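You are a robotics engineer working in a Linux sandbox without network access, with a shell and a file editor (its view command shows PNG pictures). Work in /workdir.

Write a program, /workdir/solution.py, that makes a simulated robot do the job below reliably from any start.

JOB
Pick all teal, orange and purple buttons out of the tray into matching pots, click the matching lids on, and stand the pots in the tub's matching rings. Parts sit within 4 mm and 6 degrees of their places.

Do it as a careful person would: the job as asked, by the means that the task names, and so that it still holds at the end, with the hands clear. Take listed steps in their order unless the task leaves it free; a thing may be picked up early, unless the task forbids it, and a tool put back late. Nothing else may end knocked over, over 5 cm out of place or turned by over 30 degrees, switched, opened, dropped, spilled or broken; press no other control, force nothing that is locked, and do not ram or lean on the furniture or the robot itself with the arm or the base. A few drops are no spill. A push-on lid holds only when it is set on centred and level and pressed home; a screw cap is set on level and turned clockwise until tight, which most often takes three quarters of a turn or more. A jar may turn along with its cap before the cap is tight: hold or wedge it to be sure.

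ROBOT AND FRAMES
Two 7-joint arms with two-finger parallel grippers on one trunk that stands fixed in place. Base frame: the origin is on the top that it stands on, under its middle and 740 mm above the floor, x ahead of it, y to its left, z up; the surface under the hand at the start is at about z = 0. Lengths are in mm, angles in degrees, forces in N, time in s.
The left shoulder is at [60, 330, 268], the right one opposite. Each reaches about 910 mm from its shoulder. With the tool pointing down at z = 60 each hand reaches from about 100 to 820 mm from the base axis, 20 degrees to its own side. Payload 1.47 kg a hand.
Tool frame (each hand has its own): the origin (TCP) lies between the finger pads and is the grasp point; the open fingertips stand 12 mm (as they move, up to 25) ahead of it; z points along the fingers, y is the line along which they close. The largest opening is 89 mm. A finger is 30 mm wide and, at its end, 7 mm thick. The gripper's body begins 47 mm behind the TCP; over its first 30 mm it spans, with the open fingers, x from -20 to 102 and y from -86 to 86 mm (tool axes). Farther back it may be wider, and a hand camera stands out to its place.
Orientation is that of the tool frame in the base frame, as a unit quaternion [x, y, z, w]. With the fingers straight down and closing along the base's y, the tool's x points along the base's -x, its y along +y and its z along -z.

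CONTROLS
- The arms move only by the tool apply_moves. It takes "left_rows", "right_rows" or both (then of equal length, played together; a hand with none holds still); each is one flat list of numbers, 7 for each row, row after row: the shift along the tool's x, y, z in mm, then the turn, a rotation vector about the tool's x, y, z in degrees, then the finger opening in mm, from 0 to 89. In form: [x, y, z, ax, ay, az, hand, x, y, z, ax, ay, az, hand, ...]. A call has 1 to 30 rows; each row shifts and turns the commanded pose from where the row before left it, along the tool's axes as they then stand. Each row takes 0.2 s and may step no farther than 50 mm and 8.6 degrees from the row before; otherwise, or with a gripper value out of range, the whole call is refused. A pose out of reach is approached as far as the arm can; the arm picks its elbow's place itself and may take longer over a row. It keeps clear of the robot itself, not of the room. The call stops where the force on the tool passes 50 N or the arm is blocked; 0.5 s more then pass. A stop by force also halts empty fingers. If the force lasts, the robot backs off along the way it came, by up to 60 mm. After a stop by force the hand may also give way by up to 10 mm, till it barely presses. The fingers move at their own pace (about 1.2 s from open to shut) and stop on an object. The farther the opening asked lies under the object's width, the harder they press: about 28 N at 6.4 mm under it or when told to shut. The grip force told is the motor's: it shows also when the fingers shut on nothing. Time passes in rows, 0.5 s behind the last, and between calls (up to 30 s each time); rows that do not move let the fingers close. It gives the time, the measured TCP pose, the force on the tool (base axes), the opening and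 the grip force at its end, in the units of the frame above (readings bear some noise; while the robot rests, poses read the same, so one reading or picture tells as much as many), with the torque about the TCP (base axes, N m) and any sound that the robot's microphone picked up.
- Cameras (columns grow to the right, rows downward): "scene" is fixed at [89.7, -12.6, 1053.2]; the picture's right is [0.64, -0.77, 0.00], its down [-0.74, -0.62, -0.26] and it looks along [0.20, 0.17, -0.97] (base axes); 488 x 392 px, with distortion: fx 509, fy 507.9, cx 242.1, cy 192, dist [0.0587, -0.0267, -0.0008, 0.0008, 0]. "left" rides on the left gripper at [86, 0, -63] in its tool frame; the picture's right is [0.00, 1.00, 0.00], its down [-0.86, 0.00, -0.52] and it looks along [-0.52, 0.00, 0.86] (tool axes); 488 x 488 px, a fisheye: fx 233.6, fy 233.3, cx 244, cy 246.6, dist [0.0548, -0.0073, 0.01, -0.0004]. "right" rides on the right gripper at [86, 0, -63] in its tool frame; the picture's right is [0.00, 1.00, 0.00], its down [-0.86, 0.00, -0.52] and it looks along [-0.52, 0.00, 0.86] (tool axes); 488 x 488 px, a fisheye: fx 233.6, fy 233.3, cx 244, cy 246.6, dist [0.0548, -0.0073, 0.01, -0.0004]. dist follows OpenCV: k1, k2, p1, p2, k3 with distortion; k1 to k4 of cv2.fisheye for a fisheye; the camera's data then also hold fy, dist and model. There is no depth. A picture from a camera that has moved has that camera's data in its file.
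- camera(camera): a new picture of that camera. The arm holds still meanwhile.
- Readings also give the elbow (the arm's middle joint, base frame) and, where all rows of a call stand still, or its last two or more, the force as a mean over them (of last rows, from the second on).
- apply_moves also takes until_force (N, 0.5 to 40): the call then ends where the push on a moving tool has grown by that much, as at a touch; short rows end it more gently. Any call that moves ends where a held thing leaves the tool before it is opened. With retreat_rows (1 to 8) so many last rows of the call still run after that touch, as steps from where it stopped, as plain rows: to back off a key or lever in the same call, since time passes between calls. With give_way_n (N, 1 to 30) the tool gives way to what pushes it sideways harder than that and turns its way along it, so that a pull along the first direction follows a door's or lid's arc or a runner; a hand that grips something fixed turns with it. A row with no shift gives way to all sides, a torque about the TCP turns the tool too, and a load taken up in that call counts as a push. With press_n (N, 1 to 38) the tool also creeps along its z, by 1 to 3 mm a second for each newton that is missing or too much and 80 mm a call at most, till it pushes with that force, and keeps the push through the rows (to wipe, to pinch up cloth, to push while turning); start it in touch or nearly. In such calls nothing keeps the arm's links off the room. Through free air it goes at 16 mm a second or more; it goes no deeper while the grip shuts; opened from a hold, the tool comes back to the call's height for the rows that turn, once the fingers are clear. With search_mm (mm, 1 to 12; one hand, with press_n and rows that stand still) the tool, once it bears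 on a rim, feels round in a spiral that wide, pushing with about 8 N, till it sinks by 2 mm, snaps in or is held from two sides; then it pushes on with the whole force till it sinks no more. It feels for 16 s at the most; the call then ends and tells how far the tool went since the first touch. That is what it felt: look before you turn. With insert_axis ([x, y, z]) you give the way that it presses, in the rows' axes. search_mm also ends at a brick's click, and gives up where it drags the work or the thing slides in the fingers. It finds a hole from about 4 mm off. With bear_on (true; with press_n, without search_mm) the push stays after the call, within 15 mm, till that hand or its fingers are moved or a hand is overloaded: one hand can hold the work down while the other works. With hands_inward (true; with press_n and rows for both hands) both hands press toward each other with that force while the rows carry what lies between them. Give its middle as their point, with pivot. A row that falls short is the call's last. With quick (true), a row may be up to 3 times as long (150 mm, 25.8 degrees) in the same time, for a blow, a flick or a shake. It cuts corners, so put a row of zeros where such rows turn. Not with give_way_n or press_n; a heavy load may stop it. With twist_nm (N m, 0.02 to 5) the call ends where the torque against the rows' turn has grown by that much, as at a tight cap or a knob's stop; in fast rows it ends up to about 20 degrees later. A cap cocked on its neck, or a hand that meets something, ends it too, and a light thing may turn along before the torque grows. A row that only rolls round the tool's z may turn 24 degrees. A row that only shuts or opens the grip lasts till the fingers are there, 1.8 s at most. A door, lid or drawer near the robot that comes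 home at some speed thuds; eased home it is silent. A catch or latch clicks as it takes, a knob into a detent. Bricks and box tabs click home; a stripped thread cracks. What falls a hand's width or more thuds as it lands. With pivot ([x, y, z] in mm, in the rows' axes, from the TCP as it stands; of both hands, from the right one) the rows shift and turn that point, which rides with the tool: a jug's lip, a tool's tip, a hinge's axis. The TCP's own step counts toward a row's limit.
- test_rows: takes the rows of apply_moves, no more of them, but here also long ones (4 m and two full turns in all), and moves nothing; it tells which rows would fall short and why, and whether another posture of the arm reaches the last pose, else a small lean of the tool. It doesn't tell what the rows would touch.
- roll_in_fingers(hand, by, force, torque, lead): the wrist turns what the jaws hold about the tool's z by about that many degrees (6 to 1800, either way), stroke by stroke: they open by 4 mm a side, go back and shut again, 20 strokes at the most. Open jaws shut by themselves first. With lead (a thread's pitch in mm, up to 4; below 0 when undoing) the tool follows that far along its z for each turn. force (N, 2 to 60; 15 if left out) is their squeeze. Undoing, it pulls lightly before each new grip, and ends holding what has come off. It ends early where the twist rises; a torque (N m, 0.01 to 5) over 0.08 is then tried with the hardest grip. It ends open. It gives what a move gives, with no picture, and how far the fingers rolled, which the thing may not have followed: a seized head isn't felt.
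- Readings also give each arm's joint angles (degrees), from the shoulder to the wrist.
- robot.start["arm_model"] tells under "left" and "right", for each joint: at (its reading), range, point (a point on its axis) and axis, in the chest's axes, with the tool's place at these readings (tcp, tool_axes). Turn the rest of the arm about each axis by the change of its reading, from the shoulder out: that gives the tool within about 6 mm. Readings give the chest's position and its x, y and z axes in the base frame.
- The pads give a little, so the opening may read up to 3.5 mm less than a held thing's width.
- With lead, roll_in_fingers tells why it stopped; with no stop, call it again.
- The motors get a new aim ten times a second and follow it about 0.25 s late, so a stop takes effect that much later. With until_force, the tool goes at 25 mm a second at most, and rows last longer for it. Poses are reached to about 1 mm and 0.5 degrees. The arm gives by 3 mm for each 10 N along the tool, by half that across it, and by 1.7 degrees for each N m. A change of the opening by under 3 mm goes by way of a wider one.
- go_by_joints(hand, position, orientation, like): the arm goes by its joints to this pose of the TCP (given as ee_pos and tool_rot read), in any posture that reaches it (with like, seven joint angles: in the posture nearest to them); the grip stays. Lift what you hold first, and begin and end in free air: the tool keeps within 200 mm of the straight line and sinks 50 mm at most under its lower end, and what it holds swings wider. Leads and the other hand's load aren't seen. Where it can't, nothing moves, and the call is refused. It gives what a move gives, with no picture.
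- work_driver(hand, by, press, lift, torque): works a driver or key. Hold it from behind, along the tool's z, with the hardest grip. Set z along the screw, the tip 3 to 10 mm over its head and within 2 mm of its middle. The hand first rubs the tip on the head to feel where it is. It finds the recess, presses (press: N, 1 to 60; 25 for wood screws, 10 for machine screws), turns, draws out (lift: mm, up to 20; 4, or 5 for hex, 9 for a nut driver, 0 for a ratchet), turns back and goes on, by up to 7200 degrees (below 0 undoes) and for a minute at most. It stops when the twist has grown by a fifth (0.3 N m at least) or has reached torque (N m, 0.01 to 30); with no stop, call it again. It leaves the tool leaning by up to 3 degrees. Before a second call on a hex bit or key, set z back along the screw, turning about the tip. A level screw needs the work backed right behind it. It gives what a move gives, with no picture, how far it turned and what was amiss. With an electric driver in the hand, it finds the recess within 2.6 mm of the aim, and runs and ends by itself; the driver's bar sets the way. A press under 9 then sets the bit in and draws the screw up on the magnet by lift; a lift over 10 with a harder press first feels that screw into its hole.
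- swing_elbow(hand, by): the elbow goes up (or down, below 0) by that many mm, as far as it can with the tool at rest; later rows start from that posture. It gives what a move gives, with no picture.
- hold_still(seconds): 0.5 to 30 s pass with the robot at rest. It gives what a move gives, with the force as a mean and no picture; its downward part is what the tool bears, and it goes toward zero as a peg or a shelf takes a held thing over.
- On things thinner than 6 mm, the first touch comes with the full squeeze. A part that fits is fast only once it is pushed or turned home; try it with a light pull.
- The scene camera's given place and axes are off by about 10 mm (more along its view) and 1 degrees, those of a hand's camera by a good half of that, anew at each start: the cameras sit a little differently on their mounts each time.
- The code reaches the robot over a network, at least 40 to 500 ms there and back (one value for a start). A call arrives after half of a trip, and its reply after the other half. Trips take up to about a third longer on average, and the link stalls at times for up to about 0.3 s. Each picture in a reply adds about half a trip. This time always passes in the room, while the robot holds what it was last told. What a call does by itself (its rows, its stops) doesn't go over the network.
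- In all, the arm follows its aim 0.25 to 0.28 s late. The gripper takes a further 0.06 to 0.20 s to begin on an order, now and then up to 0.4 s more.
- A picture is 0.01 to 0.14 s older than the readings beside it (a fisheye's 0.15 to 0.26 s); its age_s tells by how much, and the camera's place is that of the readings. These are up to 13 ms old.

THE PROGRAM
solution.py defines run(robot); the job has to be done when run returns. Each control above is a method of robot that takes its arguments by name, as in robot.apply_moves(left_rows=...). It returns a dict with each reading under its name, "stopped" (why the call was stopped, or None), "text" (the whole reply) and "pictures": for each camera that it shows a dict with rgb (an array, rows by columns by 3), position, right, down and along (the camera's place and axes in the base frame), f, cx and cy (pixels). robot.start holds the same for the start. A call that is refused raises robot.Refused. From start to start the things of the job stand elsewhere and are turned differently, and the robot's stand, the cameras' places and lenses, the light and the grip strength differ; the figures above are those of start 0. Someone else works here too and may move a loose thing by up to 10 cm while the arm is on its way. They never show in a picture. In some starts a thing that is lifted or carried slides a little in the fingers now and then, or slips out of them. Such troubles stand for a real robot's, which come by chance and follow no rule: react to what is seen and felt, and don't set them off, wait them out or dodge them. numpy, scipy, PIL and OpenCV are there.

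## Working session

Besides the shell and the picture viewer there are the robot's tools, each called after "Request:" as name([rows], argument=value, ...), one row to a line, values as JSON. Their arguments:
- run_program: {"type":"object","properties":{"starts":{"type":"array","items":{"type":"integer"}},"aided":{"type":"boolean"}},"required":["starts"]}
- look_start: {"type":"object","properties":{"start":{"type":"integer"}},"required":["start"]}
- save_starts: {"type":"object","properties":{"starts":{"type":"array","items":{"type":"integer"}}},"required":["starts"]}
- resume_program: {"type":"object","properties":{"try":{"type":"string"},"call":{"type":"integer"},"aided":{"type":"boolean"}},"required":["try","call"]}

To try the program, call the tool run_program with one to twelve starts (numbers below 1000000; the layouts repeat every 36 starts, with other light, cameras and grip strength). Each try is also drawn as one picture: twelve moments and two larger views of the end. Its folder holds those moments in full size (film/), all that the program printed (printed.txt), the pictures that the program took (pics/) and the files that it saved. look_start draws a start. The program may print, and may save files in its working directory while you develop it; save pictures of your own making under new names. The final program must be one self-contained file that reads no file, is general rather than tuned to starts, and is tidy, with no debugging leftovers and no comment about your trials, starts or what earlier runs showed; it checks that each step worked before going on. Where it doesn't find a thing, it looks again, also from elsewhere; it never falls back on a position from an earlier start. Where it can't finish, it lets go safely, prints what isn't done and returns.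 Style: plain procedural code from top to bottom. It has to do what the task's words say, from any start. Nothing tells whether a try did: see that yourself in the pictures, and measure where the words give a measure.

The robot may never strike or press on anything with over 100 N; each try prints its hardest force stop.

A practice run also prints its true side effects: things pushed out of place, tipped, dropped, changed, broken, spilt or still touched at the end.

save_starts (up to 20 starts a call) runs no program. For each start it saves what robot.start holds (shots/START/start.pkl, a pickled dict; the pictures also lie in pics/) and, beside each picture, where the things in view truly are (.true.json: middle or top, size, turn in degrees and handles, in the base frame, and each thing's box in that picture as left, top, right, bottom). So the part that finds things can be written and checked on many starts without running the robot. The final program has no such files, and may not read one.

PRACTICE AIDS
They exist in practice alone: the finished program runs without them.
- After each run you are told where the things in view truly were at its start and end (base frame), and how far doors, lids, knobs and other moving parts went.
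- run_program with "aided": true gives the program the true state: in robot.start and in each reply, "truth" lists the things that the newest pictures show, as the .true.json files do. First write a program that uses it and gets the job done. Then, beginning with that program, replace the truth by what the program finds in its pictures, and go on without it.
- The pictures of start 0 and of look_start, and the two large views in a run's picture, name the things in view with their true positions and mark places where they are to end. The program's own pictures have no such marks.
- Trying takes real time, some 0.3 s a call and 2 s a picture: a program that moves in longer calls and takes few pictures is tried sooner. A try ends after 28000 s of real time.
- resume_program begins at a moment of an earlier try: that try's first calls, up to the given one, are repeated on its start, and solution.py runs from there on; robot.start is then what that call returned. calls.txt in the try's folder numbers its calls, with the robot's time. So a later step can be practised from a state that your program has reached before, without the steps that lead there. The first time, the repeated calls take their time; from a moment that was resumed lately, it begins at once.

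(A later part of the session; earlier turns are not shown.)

View /workdir/tmp/m0.png

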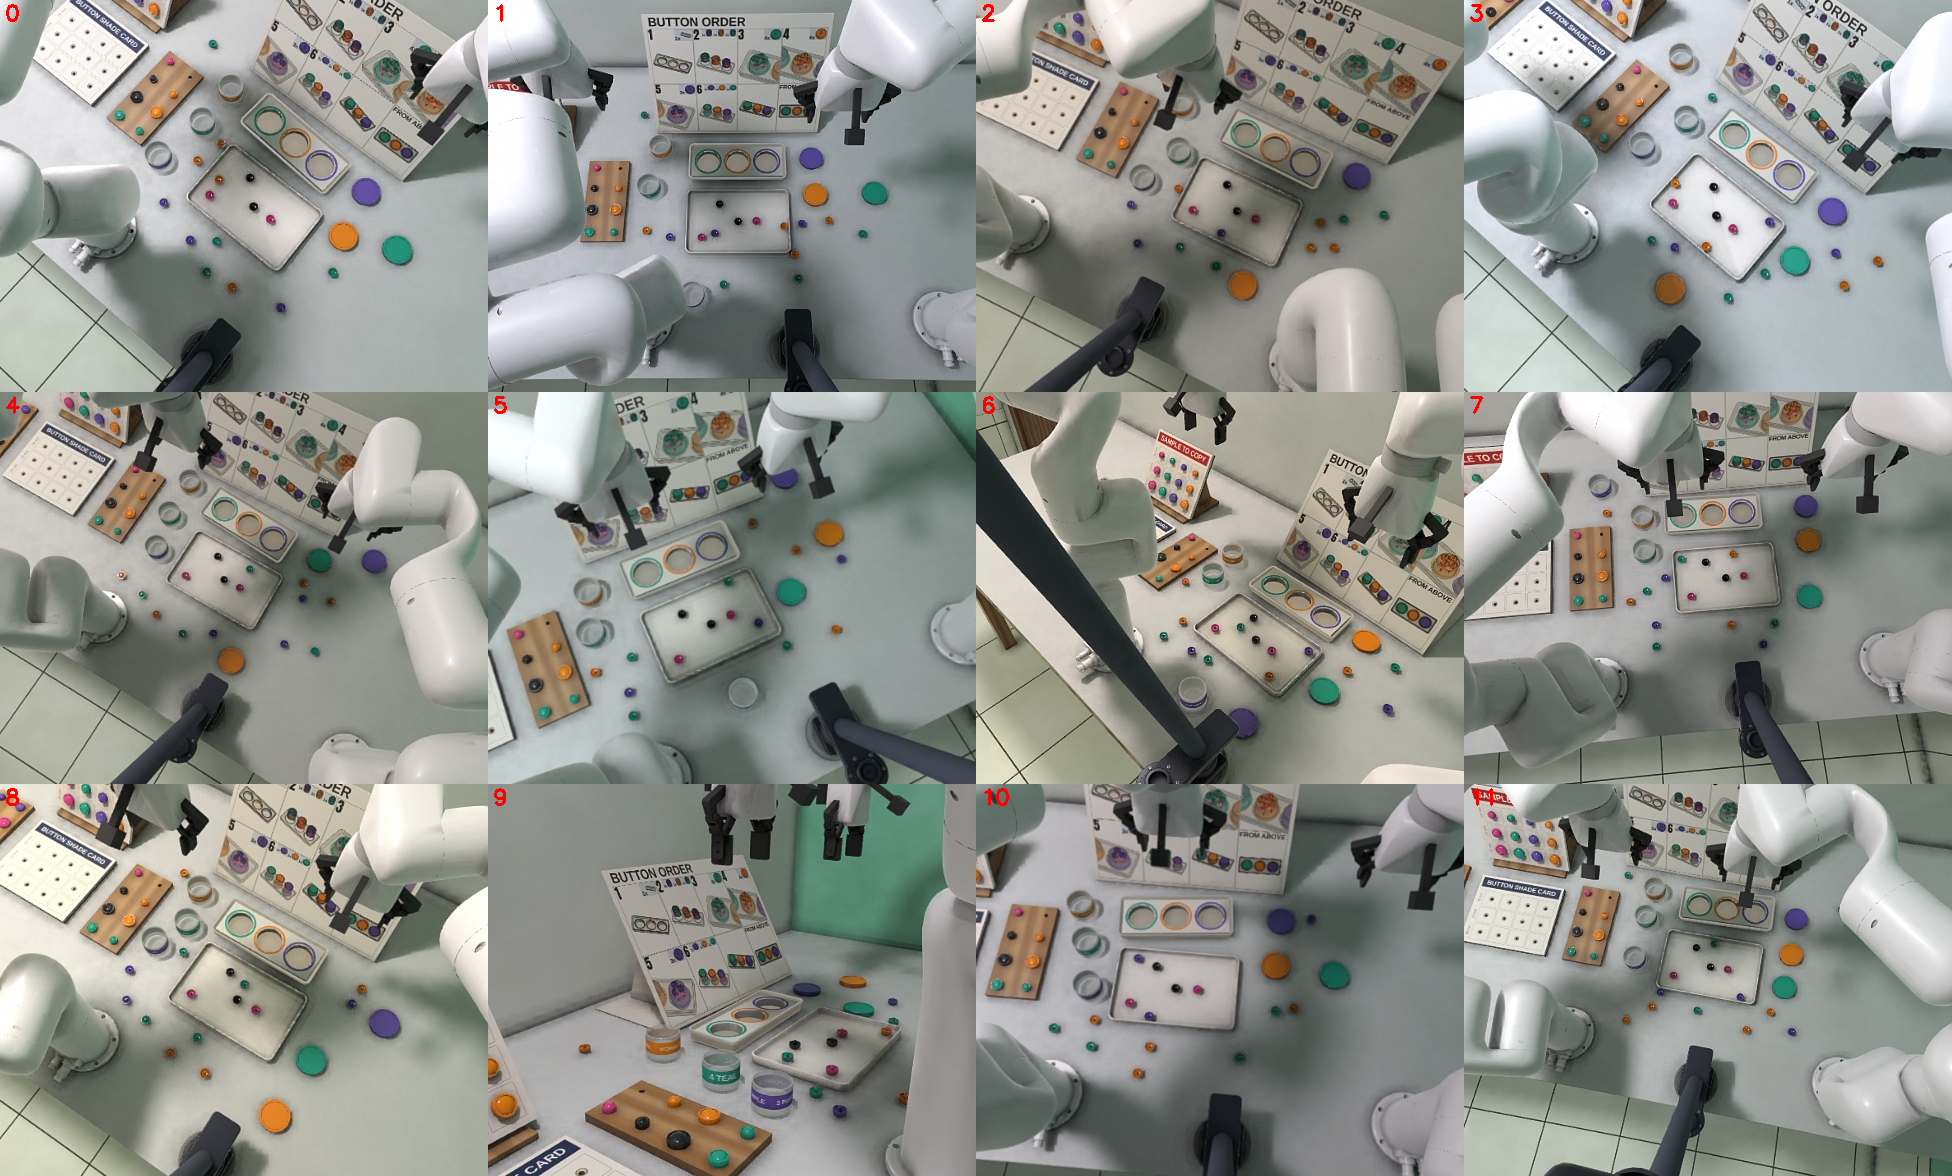

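View /workdir/tmp/m1.png

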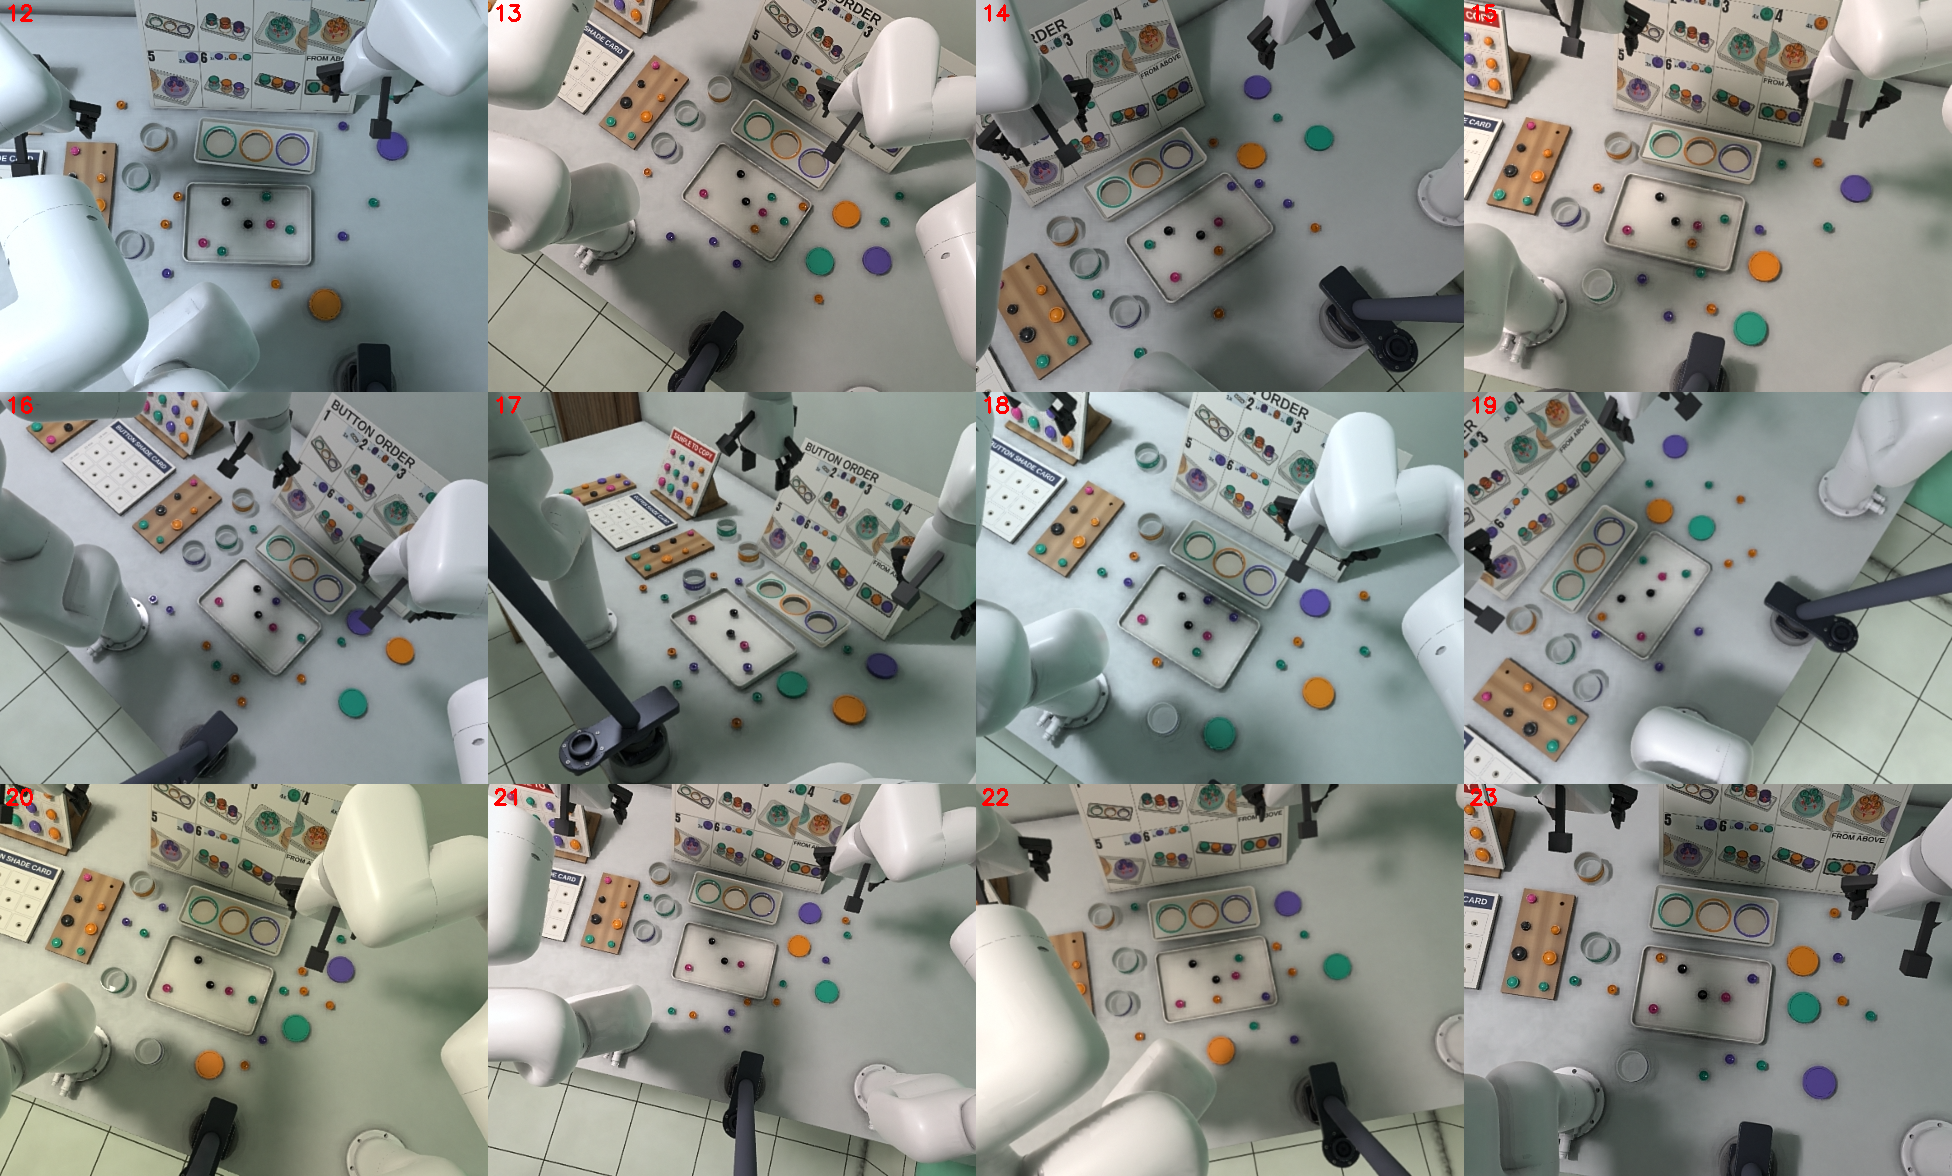

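View /workdir/tmp/m2.png

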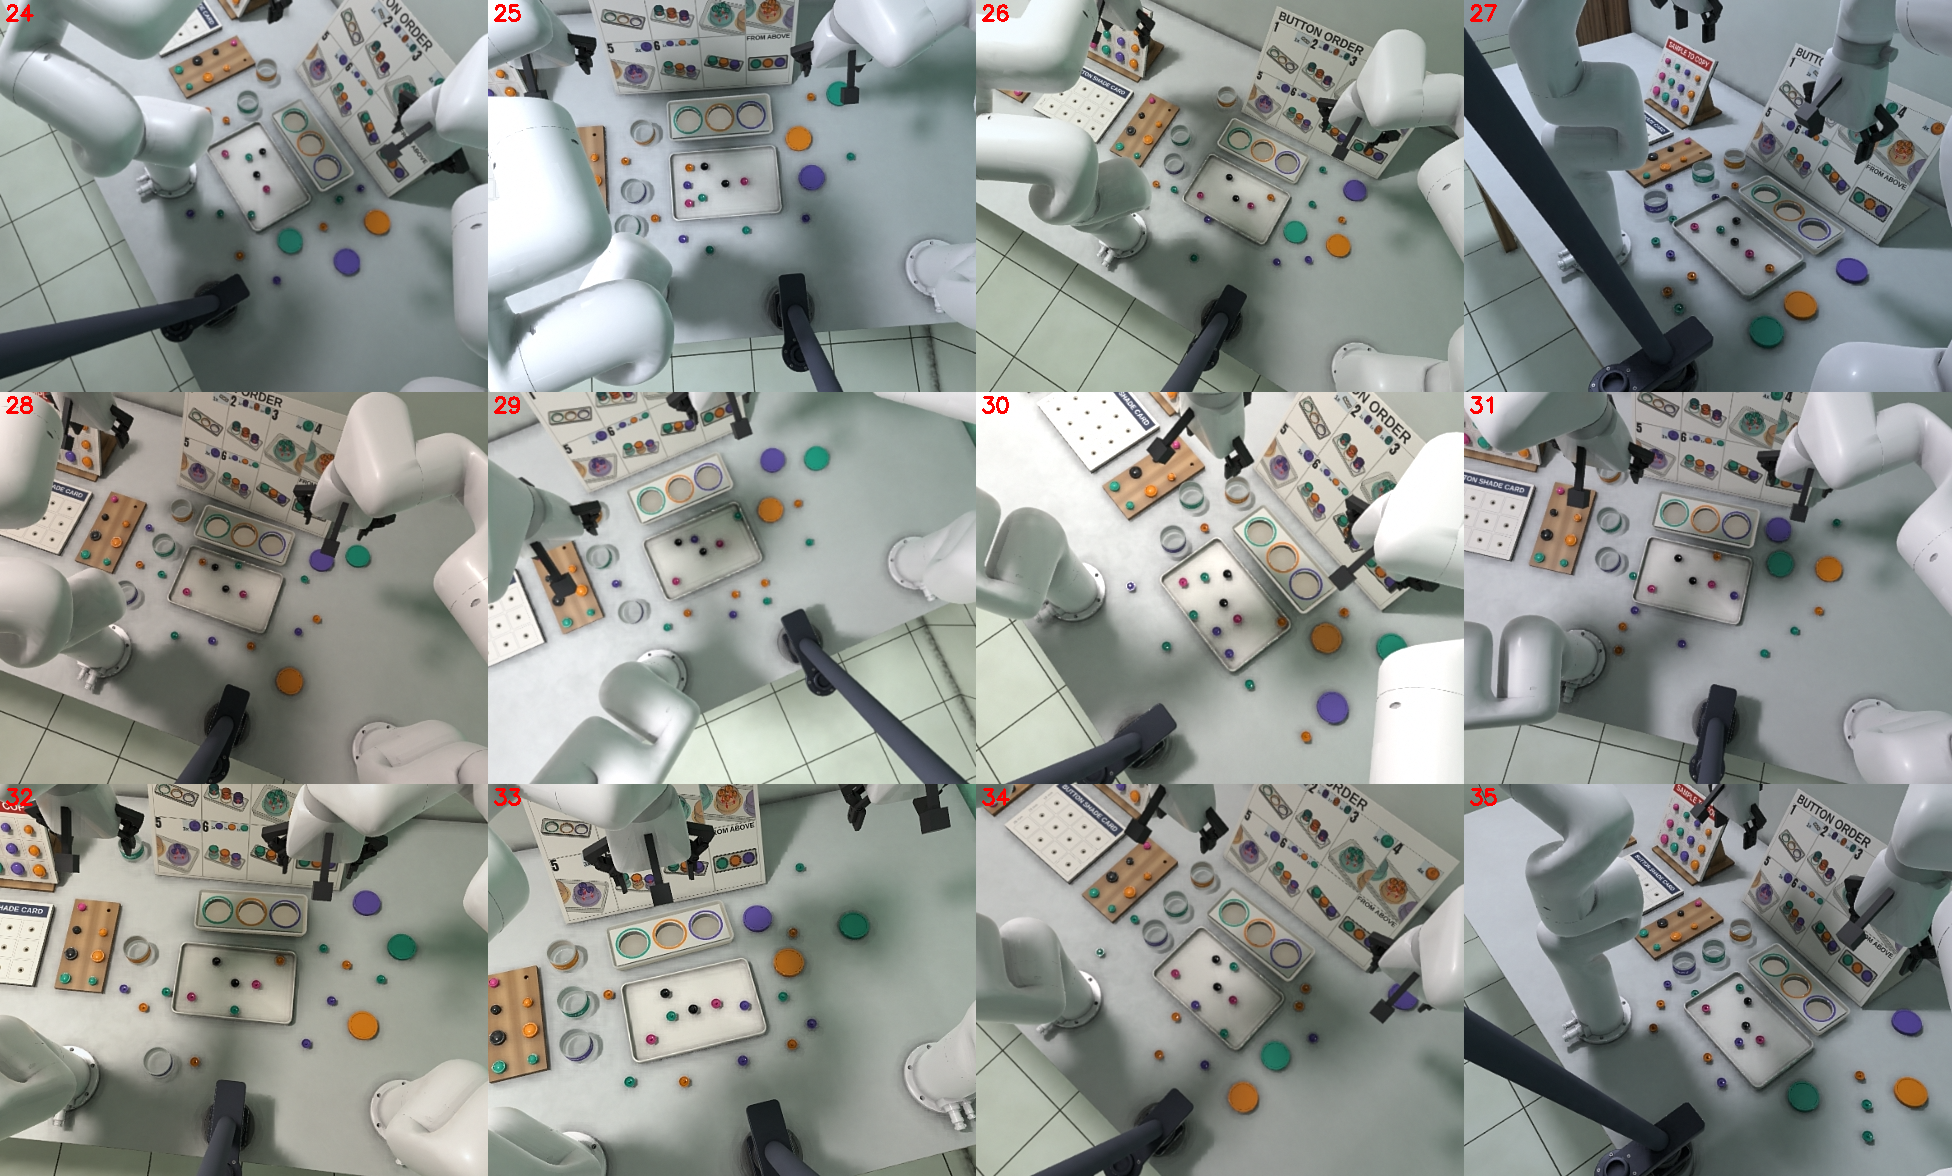

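Request:
look_start(start=2)

```text
time_s: 0.0
left_ee_pos: [387.1, 58.6, 287.0]
left_tool_rot: [0.0, 1.0, -0.002, 0.001]
left_force: [0.7, -0.2, -0.2]
left_torque: [0.01, 0.0, 0.0]
left_gripper_width: 89.0
left_gripper_force: 0.1
left_joint angles: [35.2, -10.4, 4.1, 118.4, 0.9, 71.9, -141.1]
left_elbow: [57.2, 329.7, 564.0]
right_ee_pos: [247.3, -684.0, 287.3]
right_tool_rot: [0.0, 1.0, 0.0, 0.0]
right_force: [-0.1, 0.2, -0.1]
right_torque: [0.02, 0.0, 0.0]
right_gripper_width: 89.3
right_gripper_force: 0.0
right_joint angles: [-105.6, -19.6, 37.8, 122.4, 12.4, 73.7, 107.0]
right_elbow: [108.4, -280.2, 558.9]
chest position: [0.0, -0.2, 267.9]
chest axes: [[1.0, 0.0, 0.0], [0.0, 1.0, 0.0], [0.0, 0.0, 1.0]]
pictures: runs/003_start2/pics/000_scene.png, runs/003_start2/pics/000_right.png, runs/003_start2/pics/000_left.png
```

```bash
cd /workdir; cat > truth.py <<'E'
import json,pickle,numpy as np
def things(s):
    T={}
    for c in ['scene','left','right']:
        for t in json.load(open(f'/workdir/shots/{s}/pics/000_{c}.true.json'))['things']:
            T[(t['name'],tuple(t['centre']))]=t
    return list(T.values())
def start(s): return pickle.load(open(f'/workdir/shots/{s}/start.pkl','rb'))
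E
python3 - <<'E'
from truth import *
import cv2
im=np.full((900,1500,3),255,np.uint8)
P=lambda x,y:(int(750-y),int(800-x))
col={'teal':(130,150,0),'orange':(0,130,255),'purple':(200,50,100),'order':(0,0,0)}
for s in range(36):
    T=things(s); S=start(s)
    tub=[t for t in T if 'tub' in t['name']][0]
    print(s,'tub',tub['centre'][:2],tub['yaw'],'pots',[t['centre'][:2] for t in T if 'pot' in t['name']],'L',np.round(S['left_ee_pos']).astype(int),'R',np.round(S['right_ee_pos']).astype(int),'cam',np.round(S['pictures']['scene']['position']).astype(int), set(t['tilt'] for t in T), set(tuple(t['foot_top_z']) for t in T if 'coat' in t['name']))
    for t in T:
        c=col[t['name'].split()[0]]
        r=3 if 'coat' in t['name'] else 10
        cv2.circle(im,P(*t['centre'][:2]),r,c,-1 if ('coat' in t['name'] or 'lid' in t['name']) else 1)
for y in (330,-330): cv2.circle(im,P(60,y),63,(0,0,0),2)
cv2.circle(im,P(0,0),50,(0,0,0),2)
for x in range(0,800,100): cv2.line(im,P(x,-750),P(x,750),(200,200,200),1)
for y in range(-700,800,100): cv2.line(im,P(-100,y),P(800,y),(200,200,200),1)
cv2.imwrite('tmp/a.png',im)
E
```

```text
0 tub [453.0, 138.0] -94.0 pots [[362.0, 322.0], [461.0, 324.0], [245.0, 345.0]] L [406 485 349] R [524 -49 341] cam [  90  -13 1053] {0} {(0.0, 15.0), (4.0, 19.0)}
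1 tub [445.0, 120.0] -90.0 pots [[376.0, 338.0], [483.0, 315.0], [113.0, 224.0]] L [427 421 326] R [388 -54 346] cam [ -17  140 1017] {0} {(0.0, 15.0), (4.0, 19.0)}
2 tub [455.0, -97.0] -92.0 pots [[354.0, 93.0], [458.0, 139.0], [263.0, 137.0]] L [387  59 287] R [ 247 -684  287] cam [  60 -142 1100] {0} {(0.0, 15.0), (4.0, 19.0)}
3 tub [454.0, 132.0] -88.0 pots [[408.0, 308.0], [515.0, 417.0], [300.0, 339.0]] L [266 674 328] R [492 -26 307] cam [  73  -30 1086] {0} {(0.0, 15.0), (4.0, 19.0)}
4 tub [445.0, 140.0] -93.0 pots [[366.0, 326.0], [468.0, 329.0], [273.0, 304.0]] L [387 254 349] R [456 -78 260] cam [  40  -74 1069] {0} {(0.0, 15.0), (4.0, 19.0)}
5 tub [444.0, 122.0] -91.0 pots [[368.0, 342.0], [452.0, 319.0], [132.0, 122.0]] L [418 199 312] R [386 -69 305] cam [ -20  218 1028] {0} {(0.0, 15.0), (4.0, 19.0)}
6 tub [445.0, 120.0] -90.0 pots [[361.0, 326.0], [450.0, 342.0], [93.0, 115.0]] L [469 456 318] R [390 -39 315] cam [-224 -265  806] {0} {(0.0, 15.0), (4.0, 19.0)}
7 tub [457.0, 36.0] -91.0 pots [[370.0, 210.0], [461.0, 211.0], [555.0, 313.0]] L [374 115 338] R [ 351 -175  343] cam [ -23   98 1030] {0} {(0.0, 15.0), (4.0, 19.0)}
8 tub [439.0, 131.0] -91.0 pots [[379.0, 304.0], [462.0, 328.0], [305.0, 336.0]] L [358 293 350] R [463  -9 247] cam [  7 -64 936] {0} {(0.0, 15.0), (4.0, 19.0)}
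9 tub [447.0, 120.0] -90.0 pots [[367.0, 321.0], [491.0, 303.0], [278.0, 332.0]] L [406 223 313] R [382 -85 297] cam [-24 874 383] {0} {(0.0, 15.0), (4.0, 19.0)}
10 tub [450.0, 138.0] -84.0 pots [[370.0, 314.0], [456.0, 343.0], [274.0, 292.0]] L [447 121 269] R [ 400 -232  283] cam [-44  -6 920] {0} {(0.0, 15.0), (4.0, 19.0)}
11 tub [453.0, 5.0] -88.0 pots [[388.0, 207.0], [470.0, 201.0], [273.0, 210.0]] L [397 238 301] R [390 -36 308] cam [ -40  -25 1057] {0} {(0.0, 15.0), (4.0, 19.0)}
12 tub [449.0, 207.0] -95.0 pots [[376.0, 444.0], [459.0, 414.0], [240.0, 446.0]] L [380 507 297] R [461  36 262] cam [ 115  190 1054] {0} {(0.0, 15.0), (4.0, 19.0)}
13 tub [445.0, 120.0] -90.0 pots [[374.0, 344.0], [464.0, 317.0], [284.0, 340.0]] L [465 464 316] R [462  26 270] cam [ 102   29 1061] {0} {(0.0, 15.0), (4.0, 19.0)}
14 tub [460.0, 131.0] -91.0 pots [[366.0, 326.0], [447.0, 328.0], [246.0, 315.0]] L [455 262 297] R [ 371 -125  313] cam [-19 312 994] {0} {(0.0, 15.0), (4.0, 19.0)}
15 tub [450.0, 109.0] -90.0 pots [[127.0, 221.0], [420.0, 277.0], [253.0, 330.0]] L [466 274 292] R [ 447 -120  244] cam [-94 -37 972] {0} {(0.0, 15.0), (4.0, 19.0)}
16 tub [445.0, 120.0] -90.0 pots [[374.0, 305.0], [475.0, 347.0], [291.0, 330.0]] L [450 281 254] R [386 -69 307] cam [   2  -66 1018] {0} {(0.0, 15.0), (4.0, 19.0)}
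17 tub [451.0, 94.0] -86.0 pots [[513.0, 425.0], [489.0, 302.0], [319.0, 298.0]] L [424 186 314] R [ 414 -206  248] cam [-148 -438  738] {0} {(0.0, 15.0), (4.0, 19.0)}
18 tub [445.0, 220.0] -90.0 pots [[568.0, 514.0], [425.0, 405.0], [110.0, 157.0]] L [385 531 350] R [458  67 254] cam [ 88  23 979] {0} {(0.0, 15.0), (4.0, 19.0)}
19 tub [443.0, 130.0] -88.0 pots [[364.0, 322.0], [470.0, 319.0], [272.0, 349.0]] L [412 326 344] R [387 -61 344] cam [  33  284 1021] {0} {(0.0, 15.0), (4.0, 19.0)}
20 tub [445.0, 120.0] -90.0 pots [[225.0, 316.0], [454.0, 347.0], [109.0, 188.0]] L [437 418 339] R [388 -54 338] cam [132  -4 974] {0} {(0.0, 15.0), (4.0, 19.0)}
21 tub [461.0, 132.0] -91.0 pots [[394.0, 309.0], [478.0, 344.0], [314.0, 341.0]] L [448 410 330] R [453 -96 281] cam [  56   68 1026] {0} {(0.0, 15.0)}
22 tub [440.0, 170.0] -91.0 pots [[362.0, 357.0], [472.0, 396.0], [271.0, 384.0]] L [438 457 341] R [525  -2 260] cam [ 96 201 984] {0} {(0.0, 15.0), (4.0, 19.0)}
23 tub [445.0, 120.0] -90.0 pots [[348.0, 331.0], [506.0, 374.0], [137.0, 224.0]] L [498 327 258] R [ 372 -122  336] cam [117  98 985] {0} {(0.0, 15.0), (4.0, 19.0)}
24 tub [395.0, 220.0] -90.0 pots [[317.0, 396.0], [408.0, 453.0], [141.0, 423.0]] L [365 436 314] R [461  40 265] cam [ 32 -72 983] {0} {(0.0, 15.0), (4.0, 19.0)}
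25 tub [445.0, 120.0] -90.0 pots [[205.0, 345.0], [422.0, 301.0], [285.0, 328.0]] L [458 385 313] R [453 -97 243] cam [  86  116 1049] {0} {(0.0, 15.0), (4.0, 19.0)}
26 tub [445.0, 120.0] -90.0 pots [[369.0, 341.0], [541.0, 289.0], [288.0, 312.0]] L [432 491 285] R [460 -50 250] cam [ -31  -22 1046] {0} {(0.0, 15.0), (4.0, 19.0)}
27 tub [441.0, 162.0] -90.0 pots [[371.0, 382.0], [467.0, 377.0], [220.0, 364.0]] L [437 496 326] R [389  45 286] cam [-182 -314  714] {0} {(0.0, 15.0), (4.0, 19.0)}
28 tub [445.0, 120.0] -90.0 pots [[347.0, 299.0], [453.0, 294.0], [201.0, 336.0]] L [430 418 299] R [384 -76 314] cam [ -33  -47 1035] {0} {(0.0, 15.0), (4.0, 19.0)}
29 tub [449.0, 109.0] -90.0 pots [[372.0, 347.0], [478.0, 328.0], [223.0, 329.0]] L [337 318 350] R [463  -6 303] cam [ 104  130 1034] {0} {(0.0, 15.0), (4.0, 19.0)}
30 tub [445.0, 120.0] -90.0 pots [[379.0, 350.0], [465.0, 299.0], [287.0, 292.0]] L [380 265 318] R [462 -26 300] cam [ 117  -91 1015] {0} {(0.0, 15.0), (4.0, 19.0)}
31 tub [437.0, 124.0] -89.0 pots [[382.0, 340.0], [502.0, 375.0], [290.0, 317.0]] L [376 270 339] R [460 -50 252] cam [  80   36 1029] {0} {(0.0, 15.0), (4.0, 19.0)}
32 tub [453.0, 1.0] -88.0 pots [[588.0, 291.0], [337.0, 234.0], [106.0, 151.0]] L [395 241 330] R [ 377 -104  346] cam [ -34  -40 1006] {0} {(0.0, 15.0), (4.0, 19.0)}
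33 tub [453.0, 81.0] -88.0 pots [[350.0, 282.0], [453.0, 290.0], [266.0, 287.0]] L [382  83 317] R [ 385 -257  350] cam [-86 101 973] {0} {(0.0, 15.0), (4.0, 19.0)}
34 tub [441.0, 135.0] -88.0 pots [[363.0, 316.0], [458.0, 324.0], [283.0, 300.0]] L [377 268 348] R [ 438 -150  260] cam [  61 -111 1050] {0} {(0.0, 15.0), (4.0, 19.0)}
35 tub [440.0, 127.0] -92.0 pots [[356.0, 316.0], [449.0, 328.0], [279.0, 329.0]] L [485 405 248] R [389 -41 342] cam [ -79 -263  864] {0} {(0.0, 15.0), (4.0, 19.0)}
```

View /workdir/tmp/a.png

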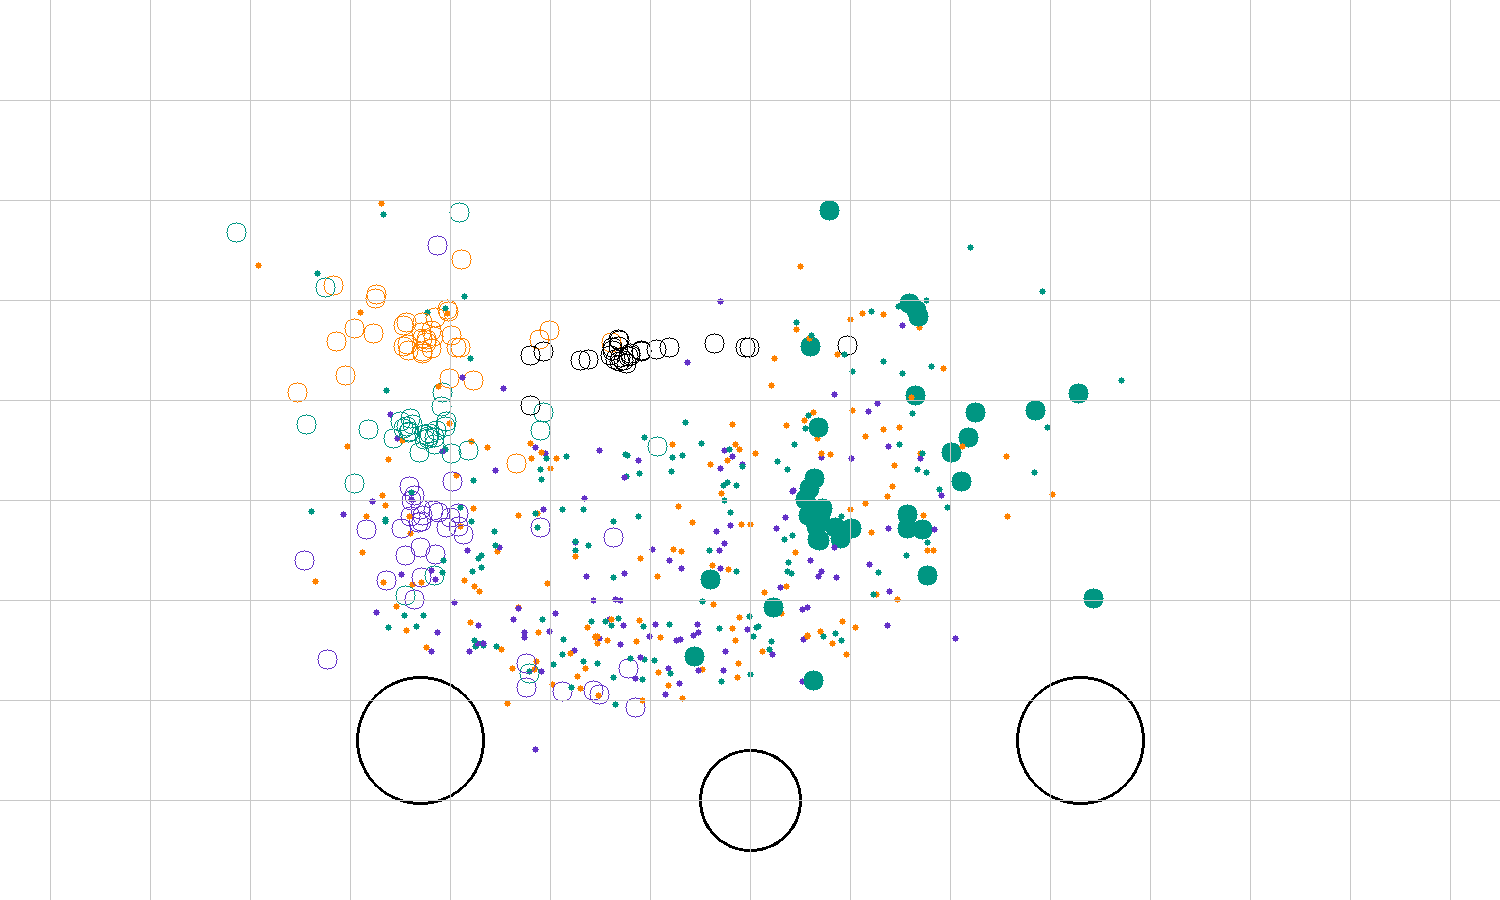

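```bash
cd /workdir; cat > devlib.py <<'E'
import numpy as np, cv2, pickle, os, sys, time
from scipy.spatial.transform import Rotation as Rot
ST={}
def down(yaw,tilt=0):
    return Rot.from_euler('z',yaw,degrees=True).as_matrix()@np.diag([-1.,1,-1])@Rot.from_euler('y',tilt,degrees=True).as_matrix()
def upd(r):
    for k,v in r.items():
        if k not in('pictures','text'): ST[k]=v
    return r
def pose(h): return np.array(ST[h+'_ee_pos'],float),Rot.from_quat(ST[h+'_tool_rot']).as_matrix()
def rows_to(p0,R0,p1,R1,g,step=45,astep=8):
    rv=Rot.from_matrix(R0.T@R1).as_rotvec(degrees=True)
    n=int(max(1,np.ceil(np.linalg.norm(p1-p0)/step),np.ceil(np.linalg.norm(rv)/astep)))
    out=[];R=R0
    for i in range(n):
        out.append(list(R.T@(p1-p0)/n)+list(rv/n)+[g]); R=R@Rot.from_rotvec(rv/n,degrees=True).as_matrix()
    return out
def flat(r): return [float(x) for q in r for x in q]
def mv(robot,h,p,R,g,step=45,**k):
    p0,R0=pose(h); rows=rows_to(p0,R0,np.array(p,float),R,g,step)
    for i in range(0,len(rows),30):
        r=upd(robot.apply_moves(**{h+'_rows':flat(rows[i:i+30])},**k))
    p1,R1=pose(h)
    print('mv',h,np.round(p,1),'err',np.round(p1-p,1),np.round(Rot.from_matrix(R.T@R1).as_rotvec(degrees=True),2),'w',r[h+'_gripper_width'],r[h+'_gripper_force'],'F',r[h+'_force'],r['stopped'],list(r['pictures']),r['time_s'])
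    return r
E
cat devlib.py > solution.py; cat >> solution.py <<'E'
def run(robot):
    upd(robot.start)
    print(os.getcwd(), os.listdir('.'), os.cpu_count())
    print(robot.start['truth'])
    r=mv(robot,'left',[380,300,200],down(0),89); print(r['text']); print([k for k in r])
    r=robot.camera(camera='left'); print(r['text']); print([k for k in r]); print(r.get('truth'))
    mv(robot,'left',[362,322,90],down(0),89); robot.camera(camera='left')
    mv(robot,'left',[292,277,60],down(0),40); robot.camera(camera='left')
    mv(robot,'left',[292,277,60],down(0),0); robot.camera(camera='left')
    mv(robot,'left',[450,200,100],down(0),89); robot.camera(camera='left')
    mv(robot,'left',[250,345,100],down(0,-30),89); robot.camera(camera='left')
    mv(robot,'left',[250,345,100],down(0,25),89); robot.camera(camera='left')
    mv(robot,'left',[300,345,250],down(0),89)
    mv(robot,'right',[405,-165,250],down(0),89); robot.camera(camera='right')
    mv(robot,'right',[405,-165,60],down(0),89); robot.camera(camera='right')
    mv(robot,'right',[405,-165,200],down(0),89)
    for h,p,y in [('left',[150,320,10],0),('left',[150,320,10],180),('left',[200,320,10],90),('left',[50,215,10],-90),('right',[150,320,10],180),('left',[405,-165,10],0),('left',[100,60,10],0),('left',[100,60,10],180),('right',[100,60,10],90),('right',[568,514,50],45)]:
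        p0,R0=pose(h); p=np.array(p,float)
        rows=rows_to(p0,R0,p+[0,0,150],down(y),40,1000,170)+rows_to(p+[0,0,150],down(y),p,down(y),40,1000)
        r=robot.test_rows(**{h+'_rows':flat(rows)}); print(h,p,y,{k:v for k,v in r.items() if k!='truth'})
E
```

```text
(no output)
```

Request:
run_program(starts=[0], aided=true)

```text
start 0: the program ran to its end; ended at 23 s after 30 calls; force stops 0; side effects: none; picture: runs/004_start0/film.png
truly, at the start (base frame, mm): order tub middle [453.0, 138.0, 12.0], turned -94.0 degrees; teal button pot middle [362.0, 322.0, 21.0], turned 1.0 degrees; teal coat button middle [527.0, 433.0, 7.0], turned 89.0 degrees; teal coat button middle [284.0, -91.0, 7.0], turned 112.0 degrees; teal coat button middle [182.0, 132.0, 7.0], turned -171.0 degrees; teal coat button middle [121.0, 108.0, 7.0], turned 119.0 degrees; orange button pot middle [461.0, 324.0, 21.0], turned -89.0 degrees; orange coat button middle [287.0, 213.0, 11.0], turned 65.0 degrees; orange coat button middle [292.0, 277.0, 7.0], turned 124.0 degrees; orange coat button middle [353.0, 263.0, 7.0], turned -101.0 degrees; orange coat button middle [131.0, 48.0, 7.0], turned -24.0 degrees; purple button pot middle [245.0, 345.0, 21.0], turned -68.0 degrees; purple coat button middle [150.0, 176.0, 7.0], turned 168.0 degrees; purple coat button middle [175.0, 272.0, 7.0], turned -152.0 degrees; purple coat button middle [161.0, -53.0, 7.0], turned 8.0 degrees; teal snap lid middle [405.0, -165.0, 5.0], turned 141.0 degrees
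truly, at the end (base frame, mm): order tub middle [453.0, 138.0, 12.0], turned -94.0 degrees; teal button pot middle [362.0, 322.0, 21.0], turned 1.0 degrees; teal coat button middle [527.0, 433.0, 7.0], turned 89.0 degrees; teal coat button middle [284.0, -91.0, 7.0], turned 112.0 degrees; teal coat button middle [182.0, 132.0, 7.0], turned -171.0 degrees; teal coat button middle [121.0, 108.0, 7.0], turned 119.0 degrees; orange button pot middle [461.0, 324.0, 21.0], turned -89.0 degrees; orange coat button middle [287.0, 213.0, 11.0], turned 65.0 degrees; orange coat button middle [292.0, 277.0, 7.0], turned 124.0 degrees; orange coat button middle [353.0, 263.0, 7.0], turned -101.0 degrees; orange coat button middle [131.0, 48.0, 7.0], turned -24.0 degrees; purple button pot middle [245.0, 345.0, 21.0], turned -68.0 degrees; purple coat button middle [150.0, 176.0, 7.0], turned 168.0 degrees; purple coat button middle [175.0, 272.0, 7.0], turned -152.0 degrees; purple coat button middle [161.0, -53.0, 7.0], turned 8.0 degrees; teal snap lid middle [405.0, -165.0, 5.0], turned 141.0 degrees
res': {}}
right [150. 320.  10.] 180 {'stopped': None, 'text': 'right hand would fall short: row 2, 3 (row 2: joint 1, 7 at its end (1 is at the shoulder); short by 229.0 mm and 75.0 degrees; no clear posture reaches the last pose from here; it does with the tool turned by [21.0, 21.0, 0.0] degrees about the base axes)', 'right hand would fall short': 'row 2, 3 (row 2: joint 1, 7 at its end (1 is at the shoulder); short by 229.0 mm and 75.0 degrees; no clear posture reaches the last pose from here; it does with the tool turned by [21.0, 21.0, 0.0] degrees about the base axes)', 'pictures': {}}
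left [ 405. -165.   10.] 0 {'stopped': None, 'text': "left hand would fall short: row 1, 2 (row 1: the arm would meet the robot's body; short by 234.0 mm and 0.0 degrees; no clear posture reaches the last pose from here; it does with the tool turned by [-30.0, 0.0, 0.0] degrees about the base axes)", 'left hand would fall short': "row 1, 2 (row 1: the arm would meet the robot's body; short by 234.0 mm and 0.0 degrees; no clear posture reaches the last pose from here; it does with the tool turned by [-30.0, 0.0, 0.0] degrees about the base axes)", 'pictures': {}}
left [100.  60.  10.] 0 {'stopped': None, 'text': "left hand would fall short: row 1, 2 (row 1: the arm would meet the robot's body; short by 230.0 mm and 0.0 degrees; another posture of the arm reaches the last pose)", 'left hand would fall short': "row 1, 2 (row 1: the arm would meet the robot's body; short by 230.0 mm and 0.0 degrees; another posture of the arm reaches the last pose)", 'pictures': {}}
left [100.  60.  10.] 180 {'stopped': None, 'text': 'every row is in reach', 'every row is in reach': '', 'pictures': {}}
right [100.  60.  10.] 90 {'stopped': None, 'text': 'right hand would fall short: row 2 (row 2: joint 1 at its end (1 is at the shoulder); short by 75.0 mm and 0.0 degrees; another posture of the arm reaches the last pose)', 'right hand would fall short': 'row 2 (row 2: joint 1 at its end (1 is at the shoulder); short by 75.0 mm and 0.0 degrees; another posture of the arm reaches the last pose)', 'pictures': {}}
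right [568. 514.  50.] 45 {'stopped': None, 'text': 'right hand would fall short: row 1, 2 (row 1: the arm is stretched; short by 308.0 mm and 19.0 degrees; no clear posture reaches the last pose from here)', 'right hand would fall short': 'row 1, 2 (row 1: the arm is stretched; short by 308.0 mm and 19.0 degrees; no clear posture reaches the last pose from here)', 'pictures': {}}
```

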